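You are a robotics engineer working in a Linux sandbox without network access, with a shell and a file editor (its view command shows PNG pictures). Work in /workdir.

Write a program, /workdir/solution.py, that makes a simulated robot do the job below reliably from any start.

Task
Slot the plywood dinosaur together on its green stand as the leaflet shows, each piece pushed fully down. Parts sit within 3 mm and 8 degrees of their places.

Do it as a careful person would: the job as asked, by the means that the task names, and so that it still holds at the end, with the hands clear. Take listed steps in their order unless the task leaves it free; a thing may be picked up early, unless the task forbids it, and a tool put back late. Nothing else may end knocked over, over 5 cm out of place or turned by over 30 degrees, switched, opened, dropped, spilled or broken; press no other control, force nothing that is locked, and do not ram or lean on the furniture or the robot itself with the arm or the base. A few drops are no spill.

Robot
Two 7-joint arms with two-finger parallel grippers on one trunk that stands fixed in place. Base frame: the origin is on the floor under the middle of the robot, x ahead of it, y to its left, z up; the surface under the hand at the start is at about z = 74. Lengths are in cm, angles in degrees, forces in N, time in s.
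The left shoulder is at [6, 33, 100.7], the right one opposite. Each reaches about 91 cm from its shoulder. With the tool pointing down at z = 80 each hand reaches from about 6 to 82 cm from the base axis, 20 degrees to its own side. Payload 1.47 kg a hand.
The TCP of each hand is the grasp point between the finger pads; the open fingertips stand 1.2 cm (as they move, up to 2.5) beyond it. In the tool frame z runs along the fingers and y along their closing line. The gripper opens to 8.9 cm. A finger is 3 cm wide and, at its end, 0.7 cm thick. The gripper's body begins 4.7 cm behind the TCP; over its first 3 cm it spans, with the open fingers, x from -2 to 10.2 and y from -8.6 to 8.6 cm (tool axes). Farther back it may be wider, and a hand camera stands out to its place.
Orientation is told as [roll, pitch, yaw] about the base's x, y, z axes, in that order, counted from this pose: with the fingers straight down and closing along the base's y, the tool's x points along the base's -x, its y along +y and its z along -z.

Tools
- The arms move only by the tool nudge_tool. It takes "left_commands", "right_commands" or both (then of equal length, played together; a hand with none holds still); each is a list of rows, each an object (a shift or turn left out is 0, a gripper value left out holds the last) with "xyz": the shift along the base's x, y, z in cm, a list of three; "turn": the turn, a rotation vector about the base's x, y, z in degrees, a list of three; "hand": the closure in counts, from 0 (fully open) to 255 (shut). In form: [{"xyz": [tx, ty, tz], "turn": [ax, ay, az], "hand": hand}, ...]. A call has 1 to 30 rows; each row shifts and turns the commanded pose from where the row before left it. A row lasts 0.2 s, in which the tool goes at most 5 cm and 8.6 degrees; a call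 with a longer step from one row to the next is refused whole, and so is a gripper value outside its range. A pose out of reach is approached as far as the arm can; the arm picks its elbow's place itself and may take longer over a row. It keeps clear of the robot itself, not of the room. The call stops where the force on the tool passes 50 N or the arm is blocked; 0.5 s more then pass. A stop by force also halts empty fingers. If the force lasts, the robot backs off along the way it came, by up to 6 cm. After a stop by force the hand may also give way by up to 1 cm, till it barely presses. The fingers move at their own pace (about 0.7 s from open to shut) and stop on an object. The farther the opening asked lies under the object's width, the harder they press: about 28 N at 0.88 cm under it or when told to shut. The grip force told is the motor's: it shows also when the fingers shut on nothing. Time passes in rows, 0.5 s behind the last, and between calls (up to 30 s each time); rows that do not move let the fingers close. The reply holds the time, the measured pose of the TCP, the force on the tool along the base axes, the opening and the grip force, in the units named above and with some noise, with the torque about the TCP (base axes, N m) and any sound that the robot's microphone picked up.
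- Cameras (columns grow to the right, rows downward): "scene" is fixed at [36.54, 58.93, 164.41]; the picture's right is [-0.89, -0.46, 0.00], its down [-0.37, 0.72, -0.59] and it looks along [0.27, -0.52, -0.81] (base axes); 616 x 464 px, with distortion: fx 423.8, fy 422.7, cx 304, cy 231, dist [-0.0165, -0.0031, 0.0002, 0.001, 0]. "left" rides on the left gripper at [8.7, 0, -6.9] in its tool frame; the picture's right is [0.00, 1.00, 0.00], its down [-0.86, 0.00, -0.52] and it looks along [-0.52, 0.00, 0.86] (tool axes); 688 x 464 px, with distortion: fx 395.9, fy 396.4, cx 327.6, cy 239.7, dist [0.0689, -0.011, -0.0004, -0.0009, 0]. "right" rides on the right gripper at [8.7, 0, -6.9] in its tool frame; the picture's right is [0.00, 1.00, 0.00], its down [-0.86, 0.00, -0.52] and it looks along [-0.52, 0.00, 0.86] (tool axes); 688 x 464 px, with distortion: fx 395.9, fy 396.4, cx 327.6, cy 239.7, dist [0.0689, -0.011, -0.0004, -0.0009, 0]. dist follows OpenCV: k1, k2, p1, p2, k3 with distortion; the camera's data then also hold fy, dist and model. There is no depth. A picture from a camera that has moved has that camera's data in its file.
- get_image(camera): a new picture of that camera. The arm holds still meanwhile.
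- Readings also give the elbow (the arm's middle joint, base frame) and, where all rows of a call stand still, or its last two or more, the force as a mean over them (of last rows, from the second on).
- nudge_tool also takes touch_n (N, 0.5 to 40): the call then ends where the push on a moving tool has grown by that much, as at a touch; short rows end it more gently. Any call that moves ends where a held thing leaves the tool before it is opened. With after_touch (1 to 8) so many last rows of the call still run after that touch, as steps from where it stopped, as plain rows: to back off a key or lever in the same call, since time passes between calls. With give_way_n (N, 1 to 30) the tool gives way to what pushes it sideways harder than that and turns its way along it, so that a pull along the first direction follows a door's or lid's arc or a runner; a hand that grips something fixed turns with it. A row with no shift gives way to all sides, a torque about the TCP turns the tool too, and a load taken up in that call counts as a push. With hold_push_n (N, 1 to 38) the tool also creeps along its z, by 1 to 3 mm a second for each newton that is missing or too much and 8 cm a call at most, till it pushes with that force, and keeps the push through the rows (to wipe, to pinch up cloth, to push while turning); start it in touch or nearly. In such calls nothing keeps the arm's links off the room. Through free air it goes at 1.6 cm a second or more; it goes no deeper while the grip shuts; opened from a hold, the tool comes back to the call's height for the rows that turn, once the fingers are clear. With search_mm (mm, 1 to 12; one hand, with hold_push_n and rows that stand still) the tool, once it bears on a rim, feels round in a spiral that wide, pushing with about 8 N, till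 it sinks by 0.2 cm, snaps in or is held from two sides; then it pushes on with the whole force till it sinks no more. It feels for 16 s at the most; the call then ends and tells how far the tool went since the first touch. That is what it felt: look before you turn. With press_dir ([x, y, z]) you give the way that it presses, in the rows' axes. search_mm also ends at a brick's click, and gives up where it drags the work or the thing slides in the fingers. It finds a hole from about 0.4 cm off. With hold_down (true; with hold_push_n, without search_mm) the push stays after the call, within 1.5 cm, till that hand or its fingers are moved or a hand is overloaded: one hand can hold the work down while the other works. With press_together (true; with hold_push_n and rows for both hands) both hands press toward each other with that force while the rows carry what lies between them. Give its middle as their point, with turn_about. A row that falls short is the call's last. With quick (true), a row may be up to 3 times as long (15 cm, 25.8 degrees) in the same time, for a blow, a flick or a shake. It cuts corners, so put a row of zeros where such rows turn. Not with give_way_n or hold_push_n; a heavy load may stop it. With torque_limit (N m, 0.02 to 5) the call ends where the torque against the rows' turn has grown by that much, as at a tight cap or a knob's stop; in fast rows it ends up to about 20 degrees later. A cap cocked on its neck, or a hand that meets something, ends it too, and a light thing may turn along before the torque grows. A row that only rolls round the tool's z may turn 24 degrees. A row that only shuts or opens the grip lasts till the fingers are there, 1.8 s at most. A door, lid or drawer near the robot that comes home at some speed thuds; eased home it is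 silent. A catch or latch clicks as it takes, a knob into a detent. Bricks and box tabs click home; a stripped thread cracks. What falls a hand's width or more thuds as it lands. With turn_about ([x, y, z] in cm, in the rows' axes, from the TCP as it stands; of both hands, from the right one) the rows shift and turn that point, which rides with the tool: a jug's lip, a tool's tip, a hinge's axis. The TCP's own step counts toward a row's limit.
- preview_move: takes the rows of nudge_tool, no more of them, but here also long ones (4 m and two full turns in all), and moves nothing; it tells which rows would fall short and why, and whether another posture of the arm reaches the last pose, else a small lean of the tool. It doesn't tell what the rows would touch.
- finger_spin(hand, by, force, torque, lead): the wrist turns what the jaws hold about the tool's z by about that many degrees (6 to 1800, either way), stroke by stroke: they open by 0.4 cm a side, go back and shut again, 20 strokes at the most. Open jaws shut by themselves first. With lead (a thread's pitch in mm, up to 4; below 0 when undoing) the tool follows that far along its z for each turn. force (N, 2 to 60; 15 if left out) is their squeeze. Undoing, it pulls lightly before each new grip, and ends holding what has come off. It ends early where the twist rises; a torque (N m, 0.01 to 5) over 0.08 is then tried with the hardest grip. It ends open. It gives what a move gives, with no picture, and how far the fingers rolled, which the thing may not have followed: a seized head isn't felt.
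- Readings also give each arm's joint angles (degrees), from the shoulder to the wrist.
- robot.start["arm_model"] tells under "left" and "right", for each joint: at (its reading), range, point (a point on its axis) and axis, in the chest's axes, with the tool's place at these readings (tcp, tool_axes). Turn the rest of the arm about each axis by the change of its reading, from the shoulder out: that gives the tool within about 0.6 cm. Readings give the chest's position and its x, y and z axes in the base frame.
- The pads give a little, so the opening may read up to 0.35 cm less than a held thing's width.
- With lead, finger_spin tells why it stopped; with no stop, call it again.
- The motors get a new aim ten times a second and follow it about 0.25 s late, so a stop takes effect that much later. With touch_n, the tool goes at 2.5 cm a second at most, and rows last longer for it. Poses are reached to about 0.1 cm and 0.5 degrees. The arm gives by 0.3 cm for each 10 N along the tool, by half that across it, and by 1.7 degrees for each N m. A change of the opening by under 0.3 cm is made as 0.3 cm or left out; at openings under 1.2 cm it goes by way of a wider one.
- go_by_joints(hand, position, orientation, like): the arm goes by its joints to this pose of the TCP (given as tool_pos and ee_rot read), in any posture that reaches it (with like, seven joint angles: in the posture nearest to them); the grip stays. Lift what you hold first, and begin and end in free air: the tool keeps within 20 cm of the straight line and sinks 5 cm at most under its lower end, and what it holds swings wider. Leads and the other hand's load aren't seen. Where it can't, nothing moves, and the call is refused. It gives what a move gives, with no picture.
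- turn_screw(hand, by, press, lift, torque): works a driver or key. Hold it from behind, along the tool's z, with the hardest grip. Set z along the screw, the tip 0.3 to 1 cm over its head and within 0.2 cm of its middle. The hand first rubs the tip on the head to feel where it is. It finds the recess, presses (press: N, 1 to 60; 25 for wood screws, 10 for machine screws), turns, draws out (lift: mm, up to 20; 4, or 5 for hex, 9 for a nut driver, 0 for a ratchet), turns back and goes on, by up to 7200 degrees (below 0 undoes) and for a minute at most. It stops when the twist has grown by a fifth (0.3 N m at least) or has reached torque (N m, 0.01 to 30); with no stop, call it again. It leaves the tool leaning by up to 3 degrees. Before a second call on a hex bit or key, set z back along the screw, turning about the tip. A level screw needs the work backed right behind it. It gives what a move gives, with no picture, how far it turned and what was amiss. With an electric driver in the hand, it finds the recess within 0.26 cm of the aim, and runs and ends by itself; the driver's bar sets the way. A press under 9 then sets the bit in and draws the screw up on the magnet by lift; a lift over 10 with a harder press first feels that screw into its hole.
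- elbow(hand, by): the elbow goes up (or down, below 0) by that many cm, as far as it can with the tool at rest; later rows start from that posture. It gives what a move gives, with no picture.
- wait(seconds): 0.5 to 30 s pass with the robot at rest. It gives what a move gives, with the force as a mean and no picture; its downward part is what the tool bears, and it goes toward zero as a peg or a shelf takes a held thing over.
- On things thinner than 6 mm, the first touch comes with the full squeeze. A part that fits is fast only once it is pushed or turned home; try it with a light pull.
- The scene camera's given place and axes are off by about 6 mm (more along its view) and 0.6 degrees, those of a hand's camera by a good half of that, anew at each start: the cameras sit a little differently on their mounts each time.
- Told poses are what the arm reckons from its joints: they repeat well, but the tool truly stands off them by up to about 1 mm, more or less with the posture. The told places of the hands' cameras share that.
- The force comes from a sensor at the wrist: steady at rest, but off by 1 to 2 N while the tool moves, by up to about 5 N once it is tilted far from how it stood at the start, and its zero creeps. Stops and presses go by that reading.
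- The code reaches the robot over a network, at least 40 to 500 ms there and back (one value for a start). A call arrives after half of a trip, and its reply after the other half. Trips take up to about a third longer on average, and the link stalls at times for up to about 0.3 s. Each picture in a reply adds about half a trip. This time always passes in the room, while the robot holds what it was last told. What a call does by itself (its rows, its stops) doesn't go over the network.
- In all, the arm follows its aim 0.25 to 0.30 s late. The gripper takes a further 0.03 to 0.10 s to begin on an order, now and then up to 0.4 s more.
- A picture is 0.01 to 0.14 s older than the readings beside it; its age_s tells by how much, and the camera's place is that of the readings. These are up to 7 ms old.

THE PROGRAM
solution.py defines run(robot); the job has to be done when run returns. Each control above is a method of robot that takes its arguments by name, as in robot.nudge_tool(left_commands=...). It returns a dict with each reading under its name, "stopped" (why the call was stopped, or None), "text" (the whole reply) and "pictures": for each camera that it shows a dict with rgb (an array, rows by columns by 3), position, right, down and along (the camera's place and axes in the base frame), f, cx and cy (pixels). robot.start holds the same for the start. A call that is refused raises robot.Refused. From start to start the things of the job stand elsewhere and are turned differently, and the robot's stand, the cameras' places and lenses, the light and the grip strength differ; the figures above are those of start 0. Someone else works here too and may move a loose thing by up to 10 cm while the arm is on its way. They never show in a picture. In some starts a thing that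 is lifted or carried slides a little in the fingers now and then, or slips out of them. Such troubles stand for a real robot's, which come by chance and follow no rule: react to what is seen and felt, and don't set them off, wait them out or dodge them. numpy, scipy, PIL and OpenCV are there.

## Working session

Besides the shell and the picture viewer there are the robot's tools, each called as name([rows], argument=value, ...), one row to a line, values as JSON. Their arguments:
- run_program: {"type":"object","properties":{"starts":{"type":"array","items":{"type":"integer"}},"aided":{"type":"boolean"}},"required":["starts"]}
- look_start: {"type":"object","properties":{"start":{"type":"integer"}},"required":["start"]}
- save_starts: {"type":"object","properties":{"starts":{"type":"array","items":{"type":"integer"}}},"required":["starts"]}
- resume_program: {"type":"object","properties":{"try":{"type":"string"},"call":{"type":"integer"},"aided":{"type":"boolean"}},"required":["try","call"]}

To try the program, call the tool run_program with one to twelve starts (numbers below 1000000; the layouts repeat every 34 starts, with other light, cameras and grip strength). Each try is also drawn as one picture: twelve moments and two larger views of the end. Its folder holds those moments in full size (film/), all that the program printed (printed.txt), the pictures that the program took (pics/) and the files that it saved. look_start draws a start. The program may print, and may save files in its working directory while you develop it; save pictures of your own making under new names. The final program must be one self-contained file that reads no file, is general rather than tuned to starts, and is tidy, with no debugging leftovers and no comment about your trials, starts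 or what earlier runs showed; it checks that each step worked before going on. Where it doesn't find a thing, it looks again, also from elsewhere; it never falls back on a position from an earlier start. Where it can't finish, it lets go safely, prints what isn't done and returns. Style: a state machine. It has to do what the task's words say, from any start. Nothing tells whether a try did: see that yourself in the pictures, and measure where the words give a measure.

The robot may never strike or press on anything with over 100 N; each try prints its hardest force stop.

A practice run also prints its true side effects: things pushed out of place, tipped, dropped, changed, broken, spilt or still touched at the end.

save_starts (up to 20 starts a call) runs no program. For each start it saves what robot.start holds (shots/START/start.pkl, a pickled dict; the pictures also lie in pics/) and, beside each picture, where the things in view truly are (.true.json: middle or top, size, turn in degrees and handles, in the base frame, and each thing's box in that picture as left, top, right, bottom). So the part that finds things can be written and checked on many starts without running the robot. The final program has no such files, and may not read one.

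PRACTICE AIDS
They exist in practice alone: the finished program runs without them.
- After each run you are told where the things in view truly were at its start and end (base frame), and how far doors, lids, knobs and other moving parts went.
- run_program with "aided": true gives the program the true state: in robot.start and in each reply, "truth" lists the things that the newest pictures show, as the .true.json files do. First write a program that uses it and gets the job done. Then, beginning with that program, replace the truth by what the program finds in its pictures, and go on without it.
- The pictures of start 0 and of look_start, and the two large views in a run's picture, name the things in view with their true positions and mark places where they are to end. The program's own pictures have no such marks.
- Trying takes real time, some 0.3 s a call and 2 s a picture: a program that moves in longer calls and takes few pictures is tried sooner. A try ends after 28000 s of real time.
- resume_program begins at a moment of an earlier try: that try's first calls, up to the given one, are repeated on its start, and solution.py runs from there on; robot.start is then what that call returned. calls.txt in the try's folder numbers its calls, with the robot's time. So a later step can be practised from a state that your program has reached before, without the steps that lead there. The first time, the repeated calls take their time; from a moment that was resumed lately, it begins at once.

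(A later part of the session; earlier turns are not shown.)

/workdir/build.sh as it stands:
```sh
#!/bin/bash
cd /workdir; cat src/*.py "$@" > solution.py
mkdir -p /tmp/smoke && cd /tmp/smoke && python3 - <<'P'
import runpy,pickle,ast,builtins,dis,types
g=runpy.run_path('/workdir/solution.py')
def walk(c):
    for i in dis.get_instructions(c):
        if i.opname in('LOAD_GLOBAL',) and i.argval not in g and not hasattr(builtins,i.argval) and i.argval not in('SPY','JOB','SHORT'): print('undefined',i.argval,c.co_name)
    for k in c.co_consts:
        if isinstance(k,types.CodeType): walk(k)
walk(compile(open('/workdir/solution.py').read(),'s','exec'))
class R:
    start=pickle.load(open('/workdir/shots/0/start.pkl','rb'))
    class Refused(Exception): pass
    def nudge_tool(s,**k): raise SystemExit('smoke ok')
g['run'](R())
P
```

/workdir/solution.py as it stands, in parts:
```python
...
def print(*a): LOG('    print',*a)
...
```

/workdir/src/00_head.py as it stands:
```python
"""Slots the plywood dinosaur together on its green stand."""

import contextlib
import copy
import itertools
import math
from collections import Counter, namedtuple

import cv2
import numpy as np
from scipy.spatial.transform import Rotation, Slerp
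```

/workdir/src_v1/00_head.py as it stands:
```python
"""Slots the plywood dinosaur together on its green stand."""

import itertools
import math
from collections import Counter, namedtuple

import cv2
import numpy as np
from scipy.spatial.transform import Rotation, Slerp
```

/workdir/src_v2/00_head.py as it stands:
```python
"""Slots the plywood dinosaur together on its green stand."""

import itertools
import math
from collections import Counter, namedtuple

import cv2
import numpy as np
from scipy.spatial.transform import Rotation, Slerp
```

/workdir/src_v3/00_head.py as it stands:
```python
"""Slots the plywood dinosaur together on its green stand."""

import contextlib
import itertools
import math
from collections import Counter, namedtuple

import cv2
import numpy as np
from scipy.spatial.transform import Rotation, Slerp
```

```bash
cd /workdir && cat src/70*
```

```text
# ---------------------------------------------------------------- the job

SURVEY_POINTS = ((60, -20), (45, -5), (42, 25), (60, 20), (80, 20), (60, 52))
MOST_SETBACKS, MOST_GRIPS = 8, 20
# A piece that stops up to BEVELS short of home bears on the bevel of a slot.
BEVELS, SIDESTEP = 2.15, 0.14


class Job:
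    """The state machine. Each state does one step, checks it, and returns the next state."""

    def __init__(self, robot):
        self.robot = robot
        self.arms = left, right = Arm(robot, "left"), Arm(robot, "right")
        left.other, right.other = right, left
        self.scene = Scene()
        self.plan = None
        self.views, self.tried = [], []
        self.fewest_unmounted = len(self.scene.pieces)
        self.setbacks = self.grips = self.jams = 0

    def run(self):
        state = self.get_ready
        while state:
            try:
                state = state()
            except (Trouble, self.robot.Refused) as trouble:
                state = self.recover(trouble)

    def recover(self, trouble):
        print(f"Setback: {trouble}.")
        self.setbacks += 1
        self.views = []
        for piece in self.scene.pieces:
            if piece.holder in self.arms and not piece.holder.holding:
                piece.lose()
        if self.setbacks <= MOST_SETBACKS:
            return self.withdraw
        return self.set_down if self.setbacks <= MOST_SETBACKS + 2 else self.report

    # States that find things

    def get_ready(self):
        for arm in self.arms:
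            arm.rise(max(0.5, self.resting(arm)[2, 3] - arm.T[2, 3]))
            self.rest(arm)
        return self.survey

    def withdraw(self):
        for arm in self.arms:
            if not arm.holding and gap(arm.T, self.resting(arm))[0] > 2:
                arm.set_opening(min(max(arm.opening + 0.4, RELEASE_OPENING), FULL_OPENING))
                arm.advance(-STANDOFF, step=1.5)
        return self.examine if self.load() else self.survey

    def survey(self):
        scene, self.views = self.scene, []
        for x, y in SURVEY_POINTS:
            self.views += self.look_at(np.array([x, y, TABLE_Z]), 50, [(180, 25), (None, 60)])
        for base in scene.bases:
            if not (base.found and scene.agreement(self.views, base) > 0.6 or scene.find_base(self.views, base) or base.found):
                raise Trouble(f"the {base.name} was not found")
        return self.take_stock

    def take_stock(self):
        """Looks closely at each base: for the cameras' mounts, the bases' places and the pieces on them."""
        scene = self.scene
        views = {base: self.look_around(apply(base.link.T, (0, 0, 4)))
                 for base in sorted(scene.bases, key=lambda base: -base.place[1])}
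        wide, close = self.views, sum(views.values(), [])
        shots = scene.shots(wide, scene.bases) + [shot for base in views for shot in scene.shots(views[base], [base])]
        self.views = wide + close
        cameras = [arm.mount_error for arm in self.arms] + [view.chain[0] for view in self.views]
        fit(shots, cameras + [base.link for base in scene.bases], (8, 5, 3))
        for base in scene.bases:
            scene.pin_down(views[base], base)
        fit(shots, cameras + [base.link for base in scene.bases], (5, 3))
        scene.find_leaflet(wide)
        for piece in sorted(scene.pieces, key=lambda piece: -piece.shape.radius):
            if not piece.link:
                scene.find_stored(close, piece)
        resting = scene.bodies(without=[self.load()])
        fit(scene.shots(self.views, resting), cameras + [body.link for body in resting], (3, 2))
        for arm in self.arms:
            arm.mount_error.reset(arm.mount_error.T, (0.08,) * 6)
        if not scene.backdrop:
            scene.note_backdrop(self.views)
        if not self.load():
            scene.forget_missing(self.views, scene.pieces)
        return self.choose

    def search(self):
        scene = self.scene
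        piece = next(piece for piece in scene.pieces if not piece.holder)
        _, T = Search(scene, self.views, piece).on_table(piece.last_seen)
        point = apply(T, piece.shape.middle)
        views = sorted(self.views + self.look_around(point), key=lambda view: view.distance(point))
        closer = Search(scene, views[:8], piece)
        score, T = best_of([closer.fitted(T, LOOSE), closer.on_table(point)])
        if score < FOUND:
            raise Trouble(f"the {piece.name} was not found")
        scene.note_found(piece, T)
        return self.choose

    def examine(self):
        """Lifts the held piece clear of what is below, and finds how it hangs in the fingers."""
        piece = self.load()
        arm = piece.holder
        for _ in range(3):
            planner, grip = self.planner_for(arm)
            self.follow(arm, planner.route(arm, arm.T, arm.T, grip) or [arm.T], step=2)
            views = [arm.look()]
            if arm.holds_faces() or self.scene.agreement(views, piece) < AGREES:
                self.post_watcher(arm.other, piece.middle, piece.T[:3, 2])
                views = self.look_with_both(arm)
            if self.scene.find_in_hand(views, piece) < 1.5:
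                break
        return self.choose if self.views else self.survey

    # States that decide

    def choose(self):
        scene = self.scene
        if self.grips > MOST_GRIPS:
            return self.set_down
        if self.load():
            return self.choose_seat
        if any(not piece.holder for piece in scene.pieces):
            return self.search
        if scene.loose():
            return self.gather
        if not scene.unmounted():
            return self.inspect
        piece, *later = scene.unmounted()
        for other in later * (piece is scene.backbone):
            planner = Planner(scene, self.arms, other)
            self.plan = planner.is_under_backbone(other.T, margin=0.8) and planner.relay(planner.top_holds(), other.T)
            if self.plan:
                return self.pick
        planner = Planner(scene, self.arms, piece)
        self.plan = planner.easiest(planner.top_holds(), piece.T)
        if not self.plan:
            raise Trouble(f"no hand can fetch the {piece.name}")
        return self.pick

    def choose_seat(self):
        """A held piece goes onto the dinosaur, or else into a groove or the other hand for a new grip."""
        piece = self.load()
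        planner, grip = self.planner_for(piece.holder)
        holds = [(piece.holder, grip)]
        is_due = piece is self.scene.unmounted()[0] and self.jams < 3
        self.plan = planner.easiest(holds) if is_due else planner.relay(holds)
        return self.carry if self.plan else self.hand_over

    # States that take hold of a piece

    def pick(self):
        _, piece, arm, grip, _, _ = self.plan
        self.rest(arm.other)
        self.travel(arm, piece.T @ grip.T)
        arm.set_opening(grip.opening)
        if self.scene.refit([arm.look()], piece.holder) < AGREES:
            raise Trouble(f"the {piece.name} is no longer where it was")
        target = upright(piece.T) @ grip.T
        self.come_down(arm, target)
        arm.settle(target, (0, 0, 0))
        self.take(arm, piece, upright(piece.T), grip)
        if not arm.rise(2, touch_n=10):
            raise Trouble(f"the {piece.name} sticks in its groove")
        return self.carry

    def gather(self):
        """Takes up a piece that lies loose."""
        piece = self.scene.loose()[0]
        found = self.reach_for(piece, Planner(self.scene, self.arms, piece).rescues(self.tried))
        if not found:
            return self.drag
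        arm, grip, way_out = found
        lengthening = tip_length(grip.width) - tip_length(grip.opening)
        target = piece.T @ grip.T @ shift(z=lengthening)
        arm.settle(target @ shift(z=-STANDOFF), (0, 0, STANDOFF))
        arm.move(target @ shift(z=0.6 * (grip.width > PLY)), step=0.25, touch_n=3)
        if (inverse(arm.T) @ target)[2, 3] > 0.4:
            raise Trouble(f"the fingers met something beside the {piece.name}")
        if lengthening > 0.3:
            arm.advance(0.15 - lengthening)
        self.take(arm, piece, piece.T, grip)
        if not arm.move(pose(way_out) @ arm.T, touch_n=8):
            arm.move(target, touch_n=3)
            arm.let_go(grip.opening)
            raise Trouble(f"the {piece.name} is caught")
        return self.examine

    def drag(self):
        """Slides a loose piece that no hand can take up to where one can."""
        piece = self.scene.loose()[0]
        found = self.reach_for(piece, Planner(self.scene, self.arms, piece).drags(self.tried))
        if not found:
            raise Trouble(f"no hand can get at the {piece.name}")
        arm, press, by = found
        self.grips += 1
        outward = piece.T[:3, 2] * np.sign(press.T[2, 3])
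        arm.move(piece.T @ press.T, pose(-1.5 * outward) @ piece.T @ press.T, step=0.25, touch_n=3)
        arm.rise(-0.2)
        arm.move(pose(by) @ arm.T, step=0.5, touch_n=10)
        arm.move(pose(outward) @ arm.T, pose(outward) @ arm.T @ shift(z=-STANDOFF), step=1)
        piece.attach(piece.holder, pose(by) @ piece.T, AT_REST)
        piece.lose()
        return self.survey

    def hand_over(self):
        scene, piece = self.scene, self.load()
        giver, taker = piece.holder, piece.holder.other
        planner, held = self.planner_for(giver)
        grip = planner.second_grip(giver, taker)
        if not grip:
            raise Trouble(f"the {piece.name} offers no grip to the other hand")
        taker.set_opening(FULL_OPENING)
        for T in planner.meetings(giver, taker, grip)[:24:3]:
            self.rest(taker)
            if self.swing(giver, T @ held.T) and self.swing(taker, T @ grip.T @ shift(z=-12)):
                if taker.can_follow([T @ grip.T]):
                    break
        else:
            raise Trouble("the hands cannot meet")
        for standoff in (STANDOFF, 0):
            piece.attach(giver, piece.link.T, LOOSE)
            if scene.refit_piece(self.look_with_both(taker), piece) < AGREES:
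                raise Trouble(f"the {piece.name} is not seen in the hand")
            taker.set_opening(grip.opening + 0.6)
            target = piece.T @ grip.T @ shift(z=-standoff)
            if not taker.move(target @ shift(z=1 - STANDOFF), target, touch_n=5):
                raise Trouble(f"the {taker.side} hand ran into the {piece.name}")
            taker.settle(target, (0, 0, 0))
        self.take(taker, piece, piece.T, grip)
        giver.let_go(min(giver.opening + 1, FULL_OPENING))
        giver.advance(-2 * STANDOFF, step=1.5)
        self.rest(giver)
        return self.choose

    # States that put a piece in its seat

    def carry(self):
        _, _, arm, _, holder, _ = self.plan
        self.rest(arm.other)
        self.travel(arm, shift(z=self.stroke() + HOVER) @ self.aim())
        if self.scene.refit([arm.look()], holder) < AGREES:
            raise Trouble(f"the {holder.name} is no longer where it was")
        return self.align

    def align(self):
        _, piece, arm, _, holder, _ = self.plan
        self.come_down(arm, shift(z=self.stroke() + HOVER) @ self.aim())
        self.post_watcher(arm.other, apply(piece.T, (0, 1, 0)), piece.T[:3, 2])
        views = self.look_with_both(arm)
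        self.scene.refit(views, holder)
        self.scene.find_in_hand(views, piece)
        if self.scene.refit(views, holder, held=piece) < AGREES:
            raise Trouble(f"the {holder.name} is no longer where it was")
        if self.scene.agreement(views, piece) < AGREES:
            raise Trouble(f"the {piece.name} is not seen in the hand")
        return self.insert

    def insert(self):
        """Pushes the piece home. Where it bears on the bevel of a slot, it is tried a little to each side.
        One that still stops short may have slid in the fingers, so it is drawn back and looked at again."""
        _, piece, arm, _, _, _ = self.plan
        target = self.aim()
        entry = shift(z=self.stroke() + 0.5) @ target
        arm.move(entry, step=1)
        arm.settle(entry, apply(piece.link.T, (0, 1, 0)))
        short = arm.push_down(target[2, 3] + HOME, 5)
        for side in ((0, 0, 0), (1, 0, 0), (-1, 0, 0), (0, 0, 1), (0, 0, -1)):
            if 0 < short < BEVELS:
                aside = piece.T[:3, :3] @ side * SIDESTEP * (1 + self.jams % 3)
                arm.move(shift(*aside[:2], short + HOME + 0.2) @ target)
                short = arm.push_down(target[2, 3] + HOME, 11)
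        if -1 < short <= 0:
            return self.release
        self.jams += 1
        arm.rise(self.stroke() + HOVER - short, step=1)
        if self.jams % 3 == 0:
            raise Trouble(f"the {piece.name} does not go in")
        return self.align

    def release(self):
        _, piece, arm, _, holder, seat = self.plan
        scene = self.scene
        arm.let_go(RELEASE_OPENING)
        piece.attach(holder, seat, IN_PLACE if holder is scene.stand else IN_GROOVE)
        arm.rise(piece.bite + 3, step=1)
        views = self.look_with_both(arm)
        scene.refit(views, holder)
        if scene.forget_missing(views, [piece]):
            raise Trouble(f"the {piece.name} is not seen in its seat")
        if len(scene.unmounted()) < self.fewest_unmounted:
            self.fewest_unmounted -= 1
            self.setbacks, self.grips, self.tried = 0, 0, []
        return self.choose

    # States that end the job

    def inspect(self):
        scene = self.scene
        views = self.look_around(apply(scene.stand.T, (0, 0, 10)))
        if scene.refit(views, scene.stand) < AGREES:
            raise Trouble("the stand is no longer where it was")
        if scene.forget_missing(views, scene.pieces):
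            raise Trouble("not every piece is seen in its place")
        return self.set_down

    def set_down(self):
        """Lays what a hand still holds on the clearest spot between the bases, and takes both hands away."""
        piece = self.load()
        if piece:
            arm = piece.holder
            planner, grip = self.planner_for(arm)
            self.rest(arm.other)
            targets = (pose(spot, self.resting(arm)[:3, :3]) for spot in planner.clear_spots())
            if self.setbacks <= MOST_SETBACKS + 1:
                self.travel(arm, next((T for T in targets if arm.reaches(T) and planner.route(arm, T, T, grip)), arm.T))
            arm.rise(TABLE_Z - arm.T[2, 3], touch_n=3)
            arm.let_go(min(arm.opening + 1.5, FULL_OPENING))
            piece.lose()
        for arm in self.arms:
            self.rest(arm)
        return self.report

    def report(self):
        undone = ", ".join(piece.name for piece in self.scene.unmounted())
        print(f"Not mounted: {undone}." if undone else "All pieces are mounted.")

    # Helpers

    def load(self):
        return next((piece for piece in self.scene.pieces if piece.holder in self.arms), None)

    def planner_for(self, arm):
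        """A planner for the arm's ways, and the grip that it has on its load, if any."""
        load = self.load() if arm.holding else None
        return Planner(self.scene, self.arms, load), load and Grip(0, inverse(load.link.T))

    def aim(self):
        """The tool's pose at which the held piece is in its seat."""
        _, piece, _, _, holder, seat = self.plan
        return holder.link.T @ seat @ inverse(piece.link.T)

    def stroke(self):
        return self.scene.stroke(self.plan.piece, self.plan.holder)

    def reach_for(self, piece, options):
        """Brings a hand before a loose piece, by the first option that the joints allow. Returns that option, if any."""
        for arm in self.arms:
            self.rest(arm)
        for arm, grip, way in itertools.islice(options, 30):
            if arm.has_posture_for(piece.T @ grip.T):
                self.tried.append(piece.T @ grip.T)
                self.travel(arm, piece.T @ grip.T @ shift(z=-STANDOFF))
                arm.set_opening(grip.opening)
                self.come_down(arm, piece.T @ grip.T @ shift(z=-STANDOFF))
                self.scene.refit_piece([arm.look()], piece)
                return arm, grip, way
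        return None

    def take(self, arm, piece, T, grip):
        """Shuts the fingers on the piece, which is at the pose T."""
        self.grips += 1
        held = inverse(arm.T) @ T
        if not arm.grasp(grip.width):
            arm.set_opening(grip.opening)
            raise Trouble(f"the fingers missed the {piece.name}")
        piece.attach(arm, clamped(held) if grip.width == PLY else held, IN_HAND)
        self.jams = 0

    # Moving about

    @staticmethod
    def resting(arm):
        return shift(arm.shoulder[0] + 48, arm.shoulder[1] + 22 * arm.sign, TABLE_Z + 36) @ turn("z", 180) @ DOWN

    @staticmethod
    def follow(arm, poses, **options):
        if max(gap(arm.T, poses[-1])) > 0.6 and not arm.move(*poses, **options):
            raise Trouble(f"the {arm.side} hand was stopped on its way")

    @staticmethod
    def come_down(arm, target):
        arm.move(shift(z=arm.T[2, 3] - target[2, 3]) @ target)
        if not arm.move(target, touch_n=6):
            raise Trouble(f"the {arm.side} hand met something on its way down")

    def travel(self, arm, target):
        """Goes over everything to a pose straight above the target: by a straight way where the joints allow it."""
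        planner, grip = self.planner_for(arm)
        route = planner.route(arm, arm.T, target, grip)
        above = route or planner.route(arm, target, target, grip)
        if not above:
            raise Trouble(f"the {arm.side} hand does not reach its aim")
        if route and arm.joints[5] > 25:
            self.follow(arm, route[:1], step=2)
            if arm.can_follow(route):
                self.follow(arm, route)
        if (max(gap(arm.T, above[-1])) > 1.5 or arm.is_wound_up()) and not self.swing(arm, above[-1]):
            self.follow(arm, planner.route(arm, arm.T, target, grip) or [arm.T])
            if math.dist(arm.T[:2, 3], target[:2, 3]) > 1.5 or gap(arm.T, target)[1] > 3:
                raise Trouble(f"the {arm.side} hand did not get to its aim")

    def swing(self, arm, target):
        """Goes to a target in free air by the joints, high over everything; False where it can't."""
        planner, grip = self.planner_for(arm)
        start, end = planner.aloft(arm, arm.T, grip), planner.aloft(arm, target, grip)
        self.follow(arm, planner.route(arm, arm.T, start, grip) or [start])
        straight = planner.aloft(arm, pointing_down(start), grip)
        if not (arm.move_by_joints(end) or gap(start, straight)[1] > 30 and arm.move_by_joints(straight)
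                and arm.move_by_joints(end)):
            return False
        self.follow(arm, planner.route(arm, end, target, grip) or [target])
        return True

    def rest(self, arm):
        if math.dist(arm.T[:2, 3], self.resting(arm)[:2, 3]) > 2 and not self.swing(arm, self.resting(arm)):
            self.travel(arm, self.resting(arm))

    # Looking

    def look_at(self, point, distance, sights):
        """A free hand's view of the point from the first sight that it reaches, in a list that is else empty.
        A sight is a heading (None: from the shoulder) and a tilt; each setback brings other headings."""
        arm = min(self.arms, key=lambda arm: (arm.holding, math.dist(arm.shoulder, point)))
        self.rest(arm.other)
        for heading, tilt in sights:
            heading = bearing(point - arm.shoulder) + 180 if heading is None else heading
            target = arm.sighting(point, distance, heading + (0, 15, -15)[self.setbacks % 3], tilt)
            if arm.reaches(target, spare=1) and self.swing(arm, target):
                arm.set_opening(FULL_OPENING)
                return [arm.look()]
        return []

    def look_around(self, point):
        arm = min(self.arms, key=lambda arm: (arm.holding, math.dist(arm.shoulder, point)))
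        ahead = bearing(point - arm.shoulder) + 180
        sides = ([(90, 0), (ahead + 45, 60)], [(ahead, 30)], [(ahead, 0), (ahead, 60)], [(270, 0), (ahead - 45, 60)])
        return [view for sights in sides for view in self.look_at(point, 36, sights)]

    def post_watcher(self, watcher, point, normal):
        """Brings the free hand's camera to where it sees the face of the held piece."""
        ahead = bearing(point - watcher.shoulder)
        options = []
        for swing, tilt, distance in itertools.product(range(-40, 41, 10), (65, 75), (30, 36, 42, 50, 60)):
            target = watcher.sighting(point, distance, ahead + swing + 180, tilt)
            askew = abs(wrap(2 * (ahead + swing - bearing(normal)))) / 2
            if watcher.reaches(target, spare=5) and watcher.room(target) > 18:
                options.append(((askew / 30) ** 2 + (swing / 40) ** 2 + distance / 10 - tilt / 20, target))
        watcher.set_opening(FULL_OPENING)
        for _, target in by_cost(options)[self.setbacks % 3 + self.jams % 3:16:2]:
            if gap(watcher.T, target)[0] < 3 or self.swing(watcher, target):
                break

    @staticmethod
    def look_with_both(arm):
        views = [arm.look(), arm.other.look()]
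        views[0].blinds = views[1].blinds = views[0].blinds + views[1].blinds
        return views


def run(robot):
    Job(robot).run()
```

```bash
cd /workdir && export OMP_NUM_THREADS=1 OPENBLAS_NUM_THREADS=1 && ./build.sh; python3 - <<'P'
import ast,re,collections
src=open('/workdir/solution.py').read()
t=ast.parse(src)
names=collections.Counter(re.findall(r'[A-Za-z_][A-Za-z_0-9]*',re.sub(r'"""[\s\S]*?"""|#.*','',src)))
for n in ast.walk(t):
    if isinstance(n,(ast.FunctionDef,ast.ClassDef)) and names[n.name]<2: print('unused def',n.name)
    if isinstance(n,(ast.Import,ast.ImportFrom)):
        for a in n.names:
            if names[a.asname or a.name]<2: print('unused import',a.name)
    if isinstance(n,ast.Name) and isinstance(n.ctx,ast.Store) and names[n.id]<2: print('unused var',n.id,n.lineno)
    if isinstance(n,ast.Attribute) and isinstance(n.ctx,ast.Store) and names[n.attr]<2: print('unused attr',n.attr,n.lineno)
# unused locals / args
for f in ast.walk(t):
    if isinstance(f,ast.FunctionDef):
        st={n.id for n in ast.walk(f) if isinstance(n,ast.Name) and isinstance(n.ctx,ast.Store)}|{a.arg for a in f.args.args}
        ld={n.id for n in ast.walk(f) if isinstance(n,ast.Name) and isinstance(n.ctx,ast.Load)}
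        u=st-ld-{'_','self'}
        if u: print(f.name,u)
print(max(map(len,src.splitlines())))
print(re.findall(r'open\(|truth|pickle|imwrite|np\.load|np\.save|start \d|TODO',src))
print([l for l in src.splitlines() if 'print(' in l])
P
```

```text
unused import Counter
128
[]
['        print(f"Setback: {trouble}.")', '        print(f"Not mounted: {undone}." if undone else "All pieces are mounted.")']smoke ok
```

```bash
cd /workdir && export OMP_NUM_THREADS=1 OPENBLAS_NUM_THREADS=1 && sed -i 's/from collections import Counter, namedtuple/from collections import namedtuple/' src/00_head.py && ./build.sh; cp -r src src_v6; cp solution.py keep/solution_v6.py; md5sum solution.py; tail -5 solution.py; cat dev/hook.py | head -80
```

```text
c63fe7fbf74cca5afdb1e8490b3c058b  solution.py
        return views


def run(robot):
    Job(robot).run()

# ======== dev hook
import pickle, time, traceback
np.set_printoptions(precision=2,suppress=True,linewidth=200)
_log=open('log.txt','w')
import re
def LOG(*a): _log.write(re.sub(r'np.float64|array','',' '.join(map(str,a)))+chr(10)); _log.flush()
def chg(l):
    c=l.change*l.sigma; return np.r_[c[:3],np.degrees(c[3:])]
def six(T): return np.r_[T[:3,3],np.degrees(rot_vector(T[:3,:3]))]
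class Spy:
    def __init__(s,r): s.r=r; s.start=r.start; s.Refused=r.Refused; s.n=0; s.t=0; s.truth={}; s.last=None
    def __getattr__(s,name):
        def f(**k):
            try: rep=getattr(s.r,name)(**k)
            except s.Refused as e: LOG('      # refused',name,str(e)[:200],np.round(k.get('position',0))); raise
            s.n+=1; s.t=rep.get('time_s',s.t); s.last=rep
            extra=[l for l in rep['text'].split('\n') if l and not l.startswith(('left_','right_','time_s','chest','every row','hardest press')) and 'joints allow' not in l and 'changed by as much' not in l]
            if extra and name!='get_image': LOG('      #',s.n,name,' | '.join(extra)[:400])
            for t in rep.get('truth') or []:
                key=(t['name'],tuple(t['size']),t['centre'][1]>20 if 'block' in t['name'] else 0); o=s.truth.get(key)
                if o and any(w in t['name'] for w in('stand','block','batten')) and (math.dist(o['centre'],t['centre'])>.25 or abs(o['yaw']-t['yaw'])>1.5): LOG('   !!! MOVED',s.n,t['name'],o['centre'],o['yaw'],'->',t['centre'],t['yaw'])
                elif o and t.get('tilt',0)>8 and math.dist(o['centre'],t['centre'])>.25: LOG('   !!! TILTED',s.n,t)
                s.truth[key]=t
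            return rep
        return f
def draw(shot,scale=1,gam=.7):
    v=shot[0]; im=np.clip(255*(v.rgb[:,:,::-1]/255)**gam,0,255).astype(np.uint8); im=cv2.resize(im,None,fx=scale,fy=scale,interpolation=cv2.INTER_CUBIC)
    for e in edges_in([shot],2):
        er,w=e.errors(1.)
        for q,k,o in zip(e.pixels,w,e.outline):
            cv2.circle(im,tuple(np.round(((q+.5)*scale-.5)*16).astype(int).tolist()),12,((0,255,0) if o else (255,255,0)) if k>.4 else ((0,0,255) if o else (255,0,255)),-1,cv2.LINE_AA,4)
    return im
def after(cls,name):
    def deco(g):
        old=getattr(cls,name)
        def new(*a,**k):
            r=old(*a,**k); g(r,*a,**k); return r
        new.__name__=name; setattr(cls,name,new)
    return deco
@after(Arm,'look')
def _(v,arm): v.name=f'{SPY.n:03d}_{arm.side}'
@after(Scene,'refit')
def _(r,sc,views,base,held=None,**k):
    LOG('    refit',[v.name for v in views],base.name,round(r,2),chg(base.link),*[('cam',chg(v.chain[0])) for v in views[1:]])
    if held: LOG('      held',[round(sc.agreement([v],held),2) for v in views],chg(held.link))
    for v in views: cv2.imwrite(f'ov_{v.name}.jpg',draw(sc.shots([v],sc.group(base)+[held]*bool(held))[0],1.25),[cv2.IMWRITE_JPEG_QUALITY,80])
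@after(Scene,'refit_piece')
def _(r,sc,views,p):
    LOG('    refit_piece',[v.name for v in views],[round(sc.agreement([v],p),2) for v in views],chg(p.link))
    for v in views: cv2.imwrite(f'ov_{v.name}.jpg',draw(sc.shots([v],[p])[0],1.25),[cv2.IMWRITE_JPEG_QUALITY,80])
@after(Scene,'find_base')
def _(r,sc,views,base): LOG('    find_base',base.name,r,np.array(base.place))
@after(Scene,'find_leaflet')
def _(r,sc,views):
    LOG('    find_leaflet',sc.leaflet.found or 'NOTE no leaflet',np.array(sc.leaflet.place),round(sc.agreement(views,sc.leaflet),2))
    cv2.imwrite(f'ov_leaflet.jpg',draw(sc.shots([views[4]],[sc.leaflet])[0],1.25))
@after(Scene,'find_stored')
def _(r,sc,views,p): LOG('    find_stored',p.name,p.holder and (p.holder.name,p.T[:3,3],round(sc.agreement(views,p),2)))
@after(Scene,'forget_missing')
def _(r,sc,views,ps): LOG('    seen',np.array([sc.agreement(views,p) for p in ps if p.holder or p in r]),*(['NOTE missing']+[p.name for p in r] if r else []))
def truth_of(p):
    w,h=(p.shape.high-p.shape.low)[:2]
    return min((t for t in SPY.truth.values() if min(t['size'])<1),key=lambda t:abs(max(t['size'][:2])-w)+abs(t['size'][2]-h),default=dict(centre=[0,0,0],tilt=0))
@after(Scene,'note_found')
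def _(r,sc,p,T): t=truth_of(p); LOG('    NOTE found',p.name,p.holder.name,p.middle.round(0),'tilt',t['tilt'],'err',round(math.dist(p.middle,t['centre']),1))
@after(Search,'on_table')
def _(r,se,near): LOG('    search',round(r[0],2),apply(r[1],se.piece.shape.middle),truth_of(se.piece)['centre'])
@after(Search,'in_hand')
def _(r,se,sg): LOG('    NOTE in_hand search',round(r[0],2),'vs',[round(se.scene.agreement([t.view],se.piece),2) for t in se.traces]); save(JOB,f'{SPY.n:04d}_inhand',[t.view.raw for t in se.traces])
@after(Scene,'find_in_hand')
def _(r,sc,views,p):
    e=math.dist(p.middle,truth_of(p)['centre']) if SPY.truth else 0
    if r>.6 or e>.4: LOG('    NOTE slid',p.name,round(r,1),'err',round(e,1))
@after(Job,'take_stock')
def _(r,j): LOG('    mounts',[six(a.mount_error.T) for a in j.arms],[np.array(b.place) for b in j.scene.bases])
def gtxt(g): return f'w{g.width:.1f} at {apply(g.T,(0,0,2))[:2].round(1)} dir {g.T[:3,2].round(1)}'
def showplan(r,j):
    p=j.plan
    if r in(j.pick,j.carry): LOG('  PLAN',p.piece.name,p.arm.side,p.holder.name,'cost',round(p.cost,1),gtxt(p.grip))smoke ok
```

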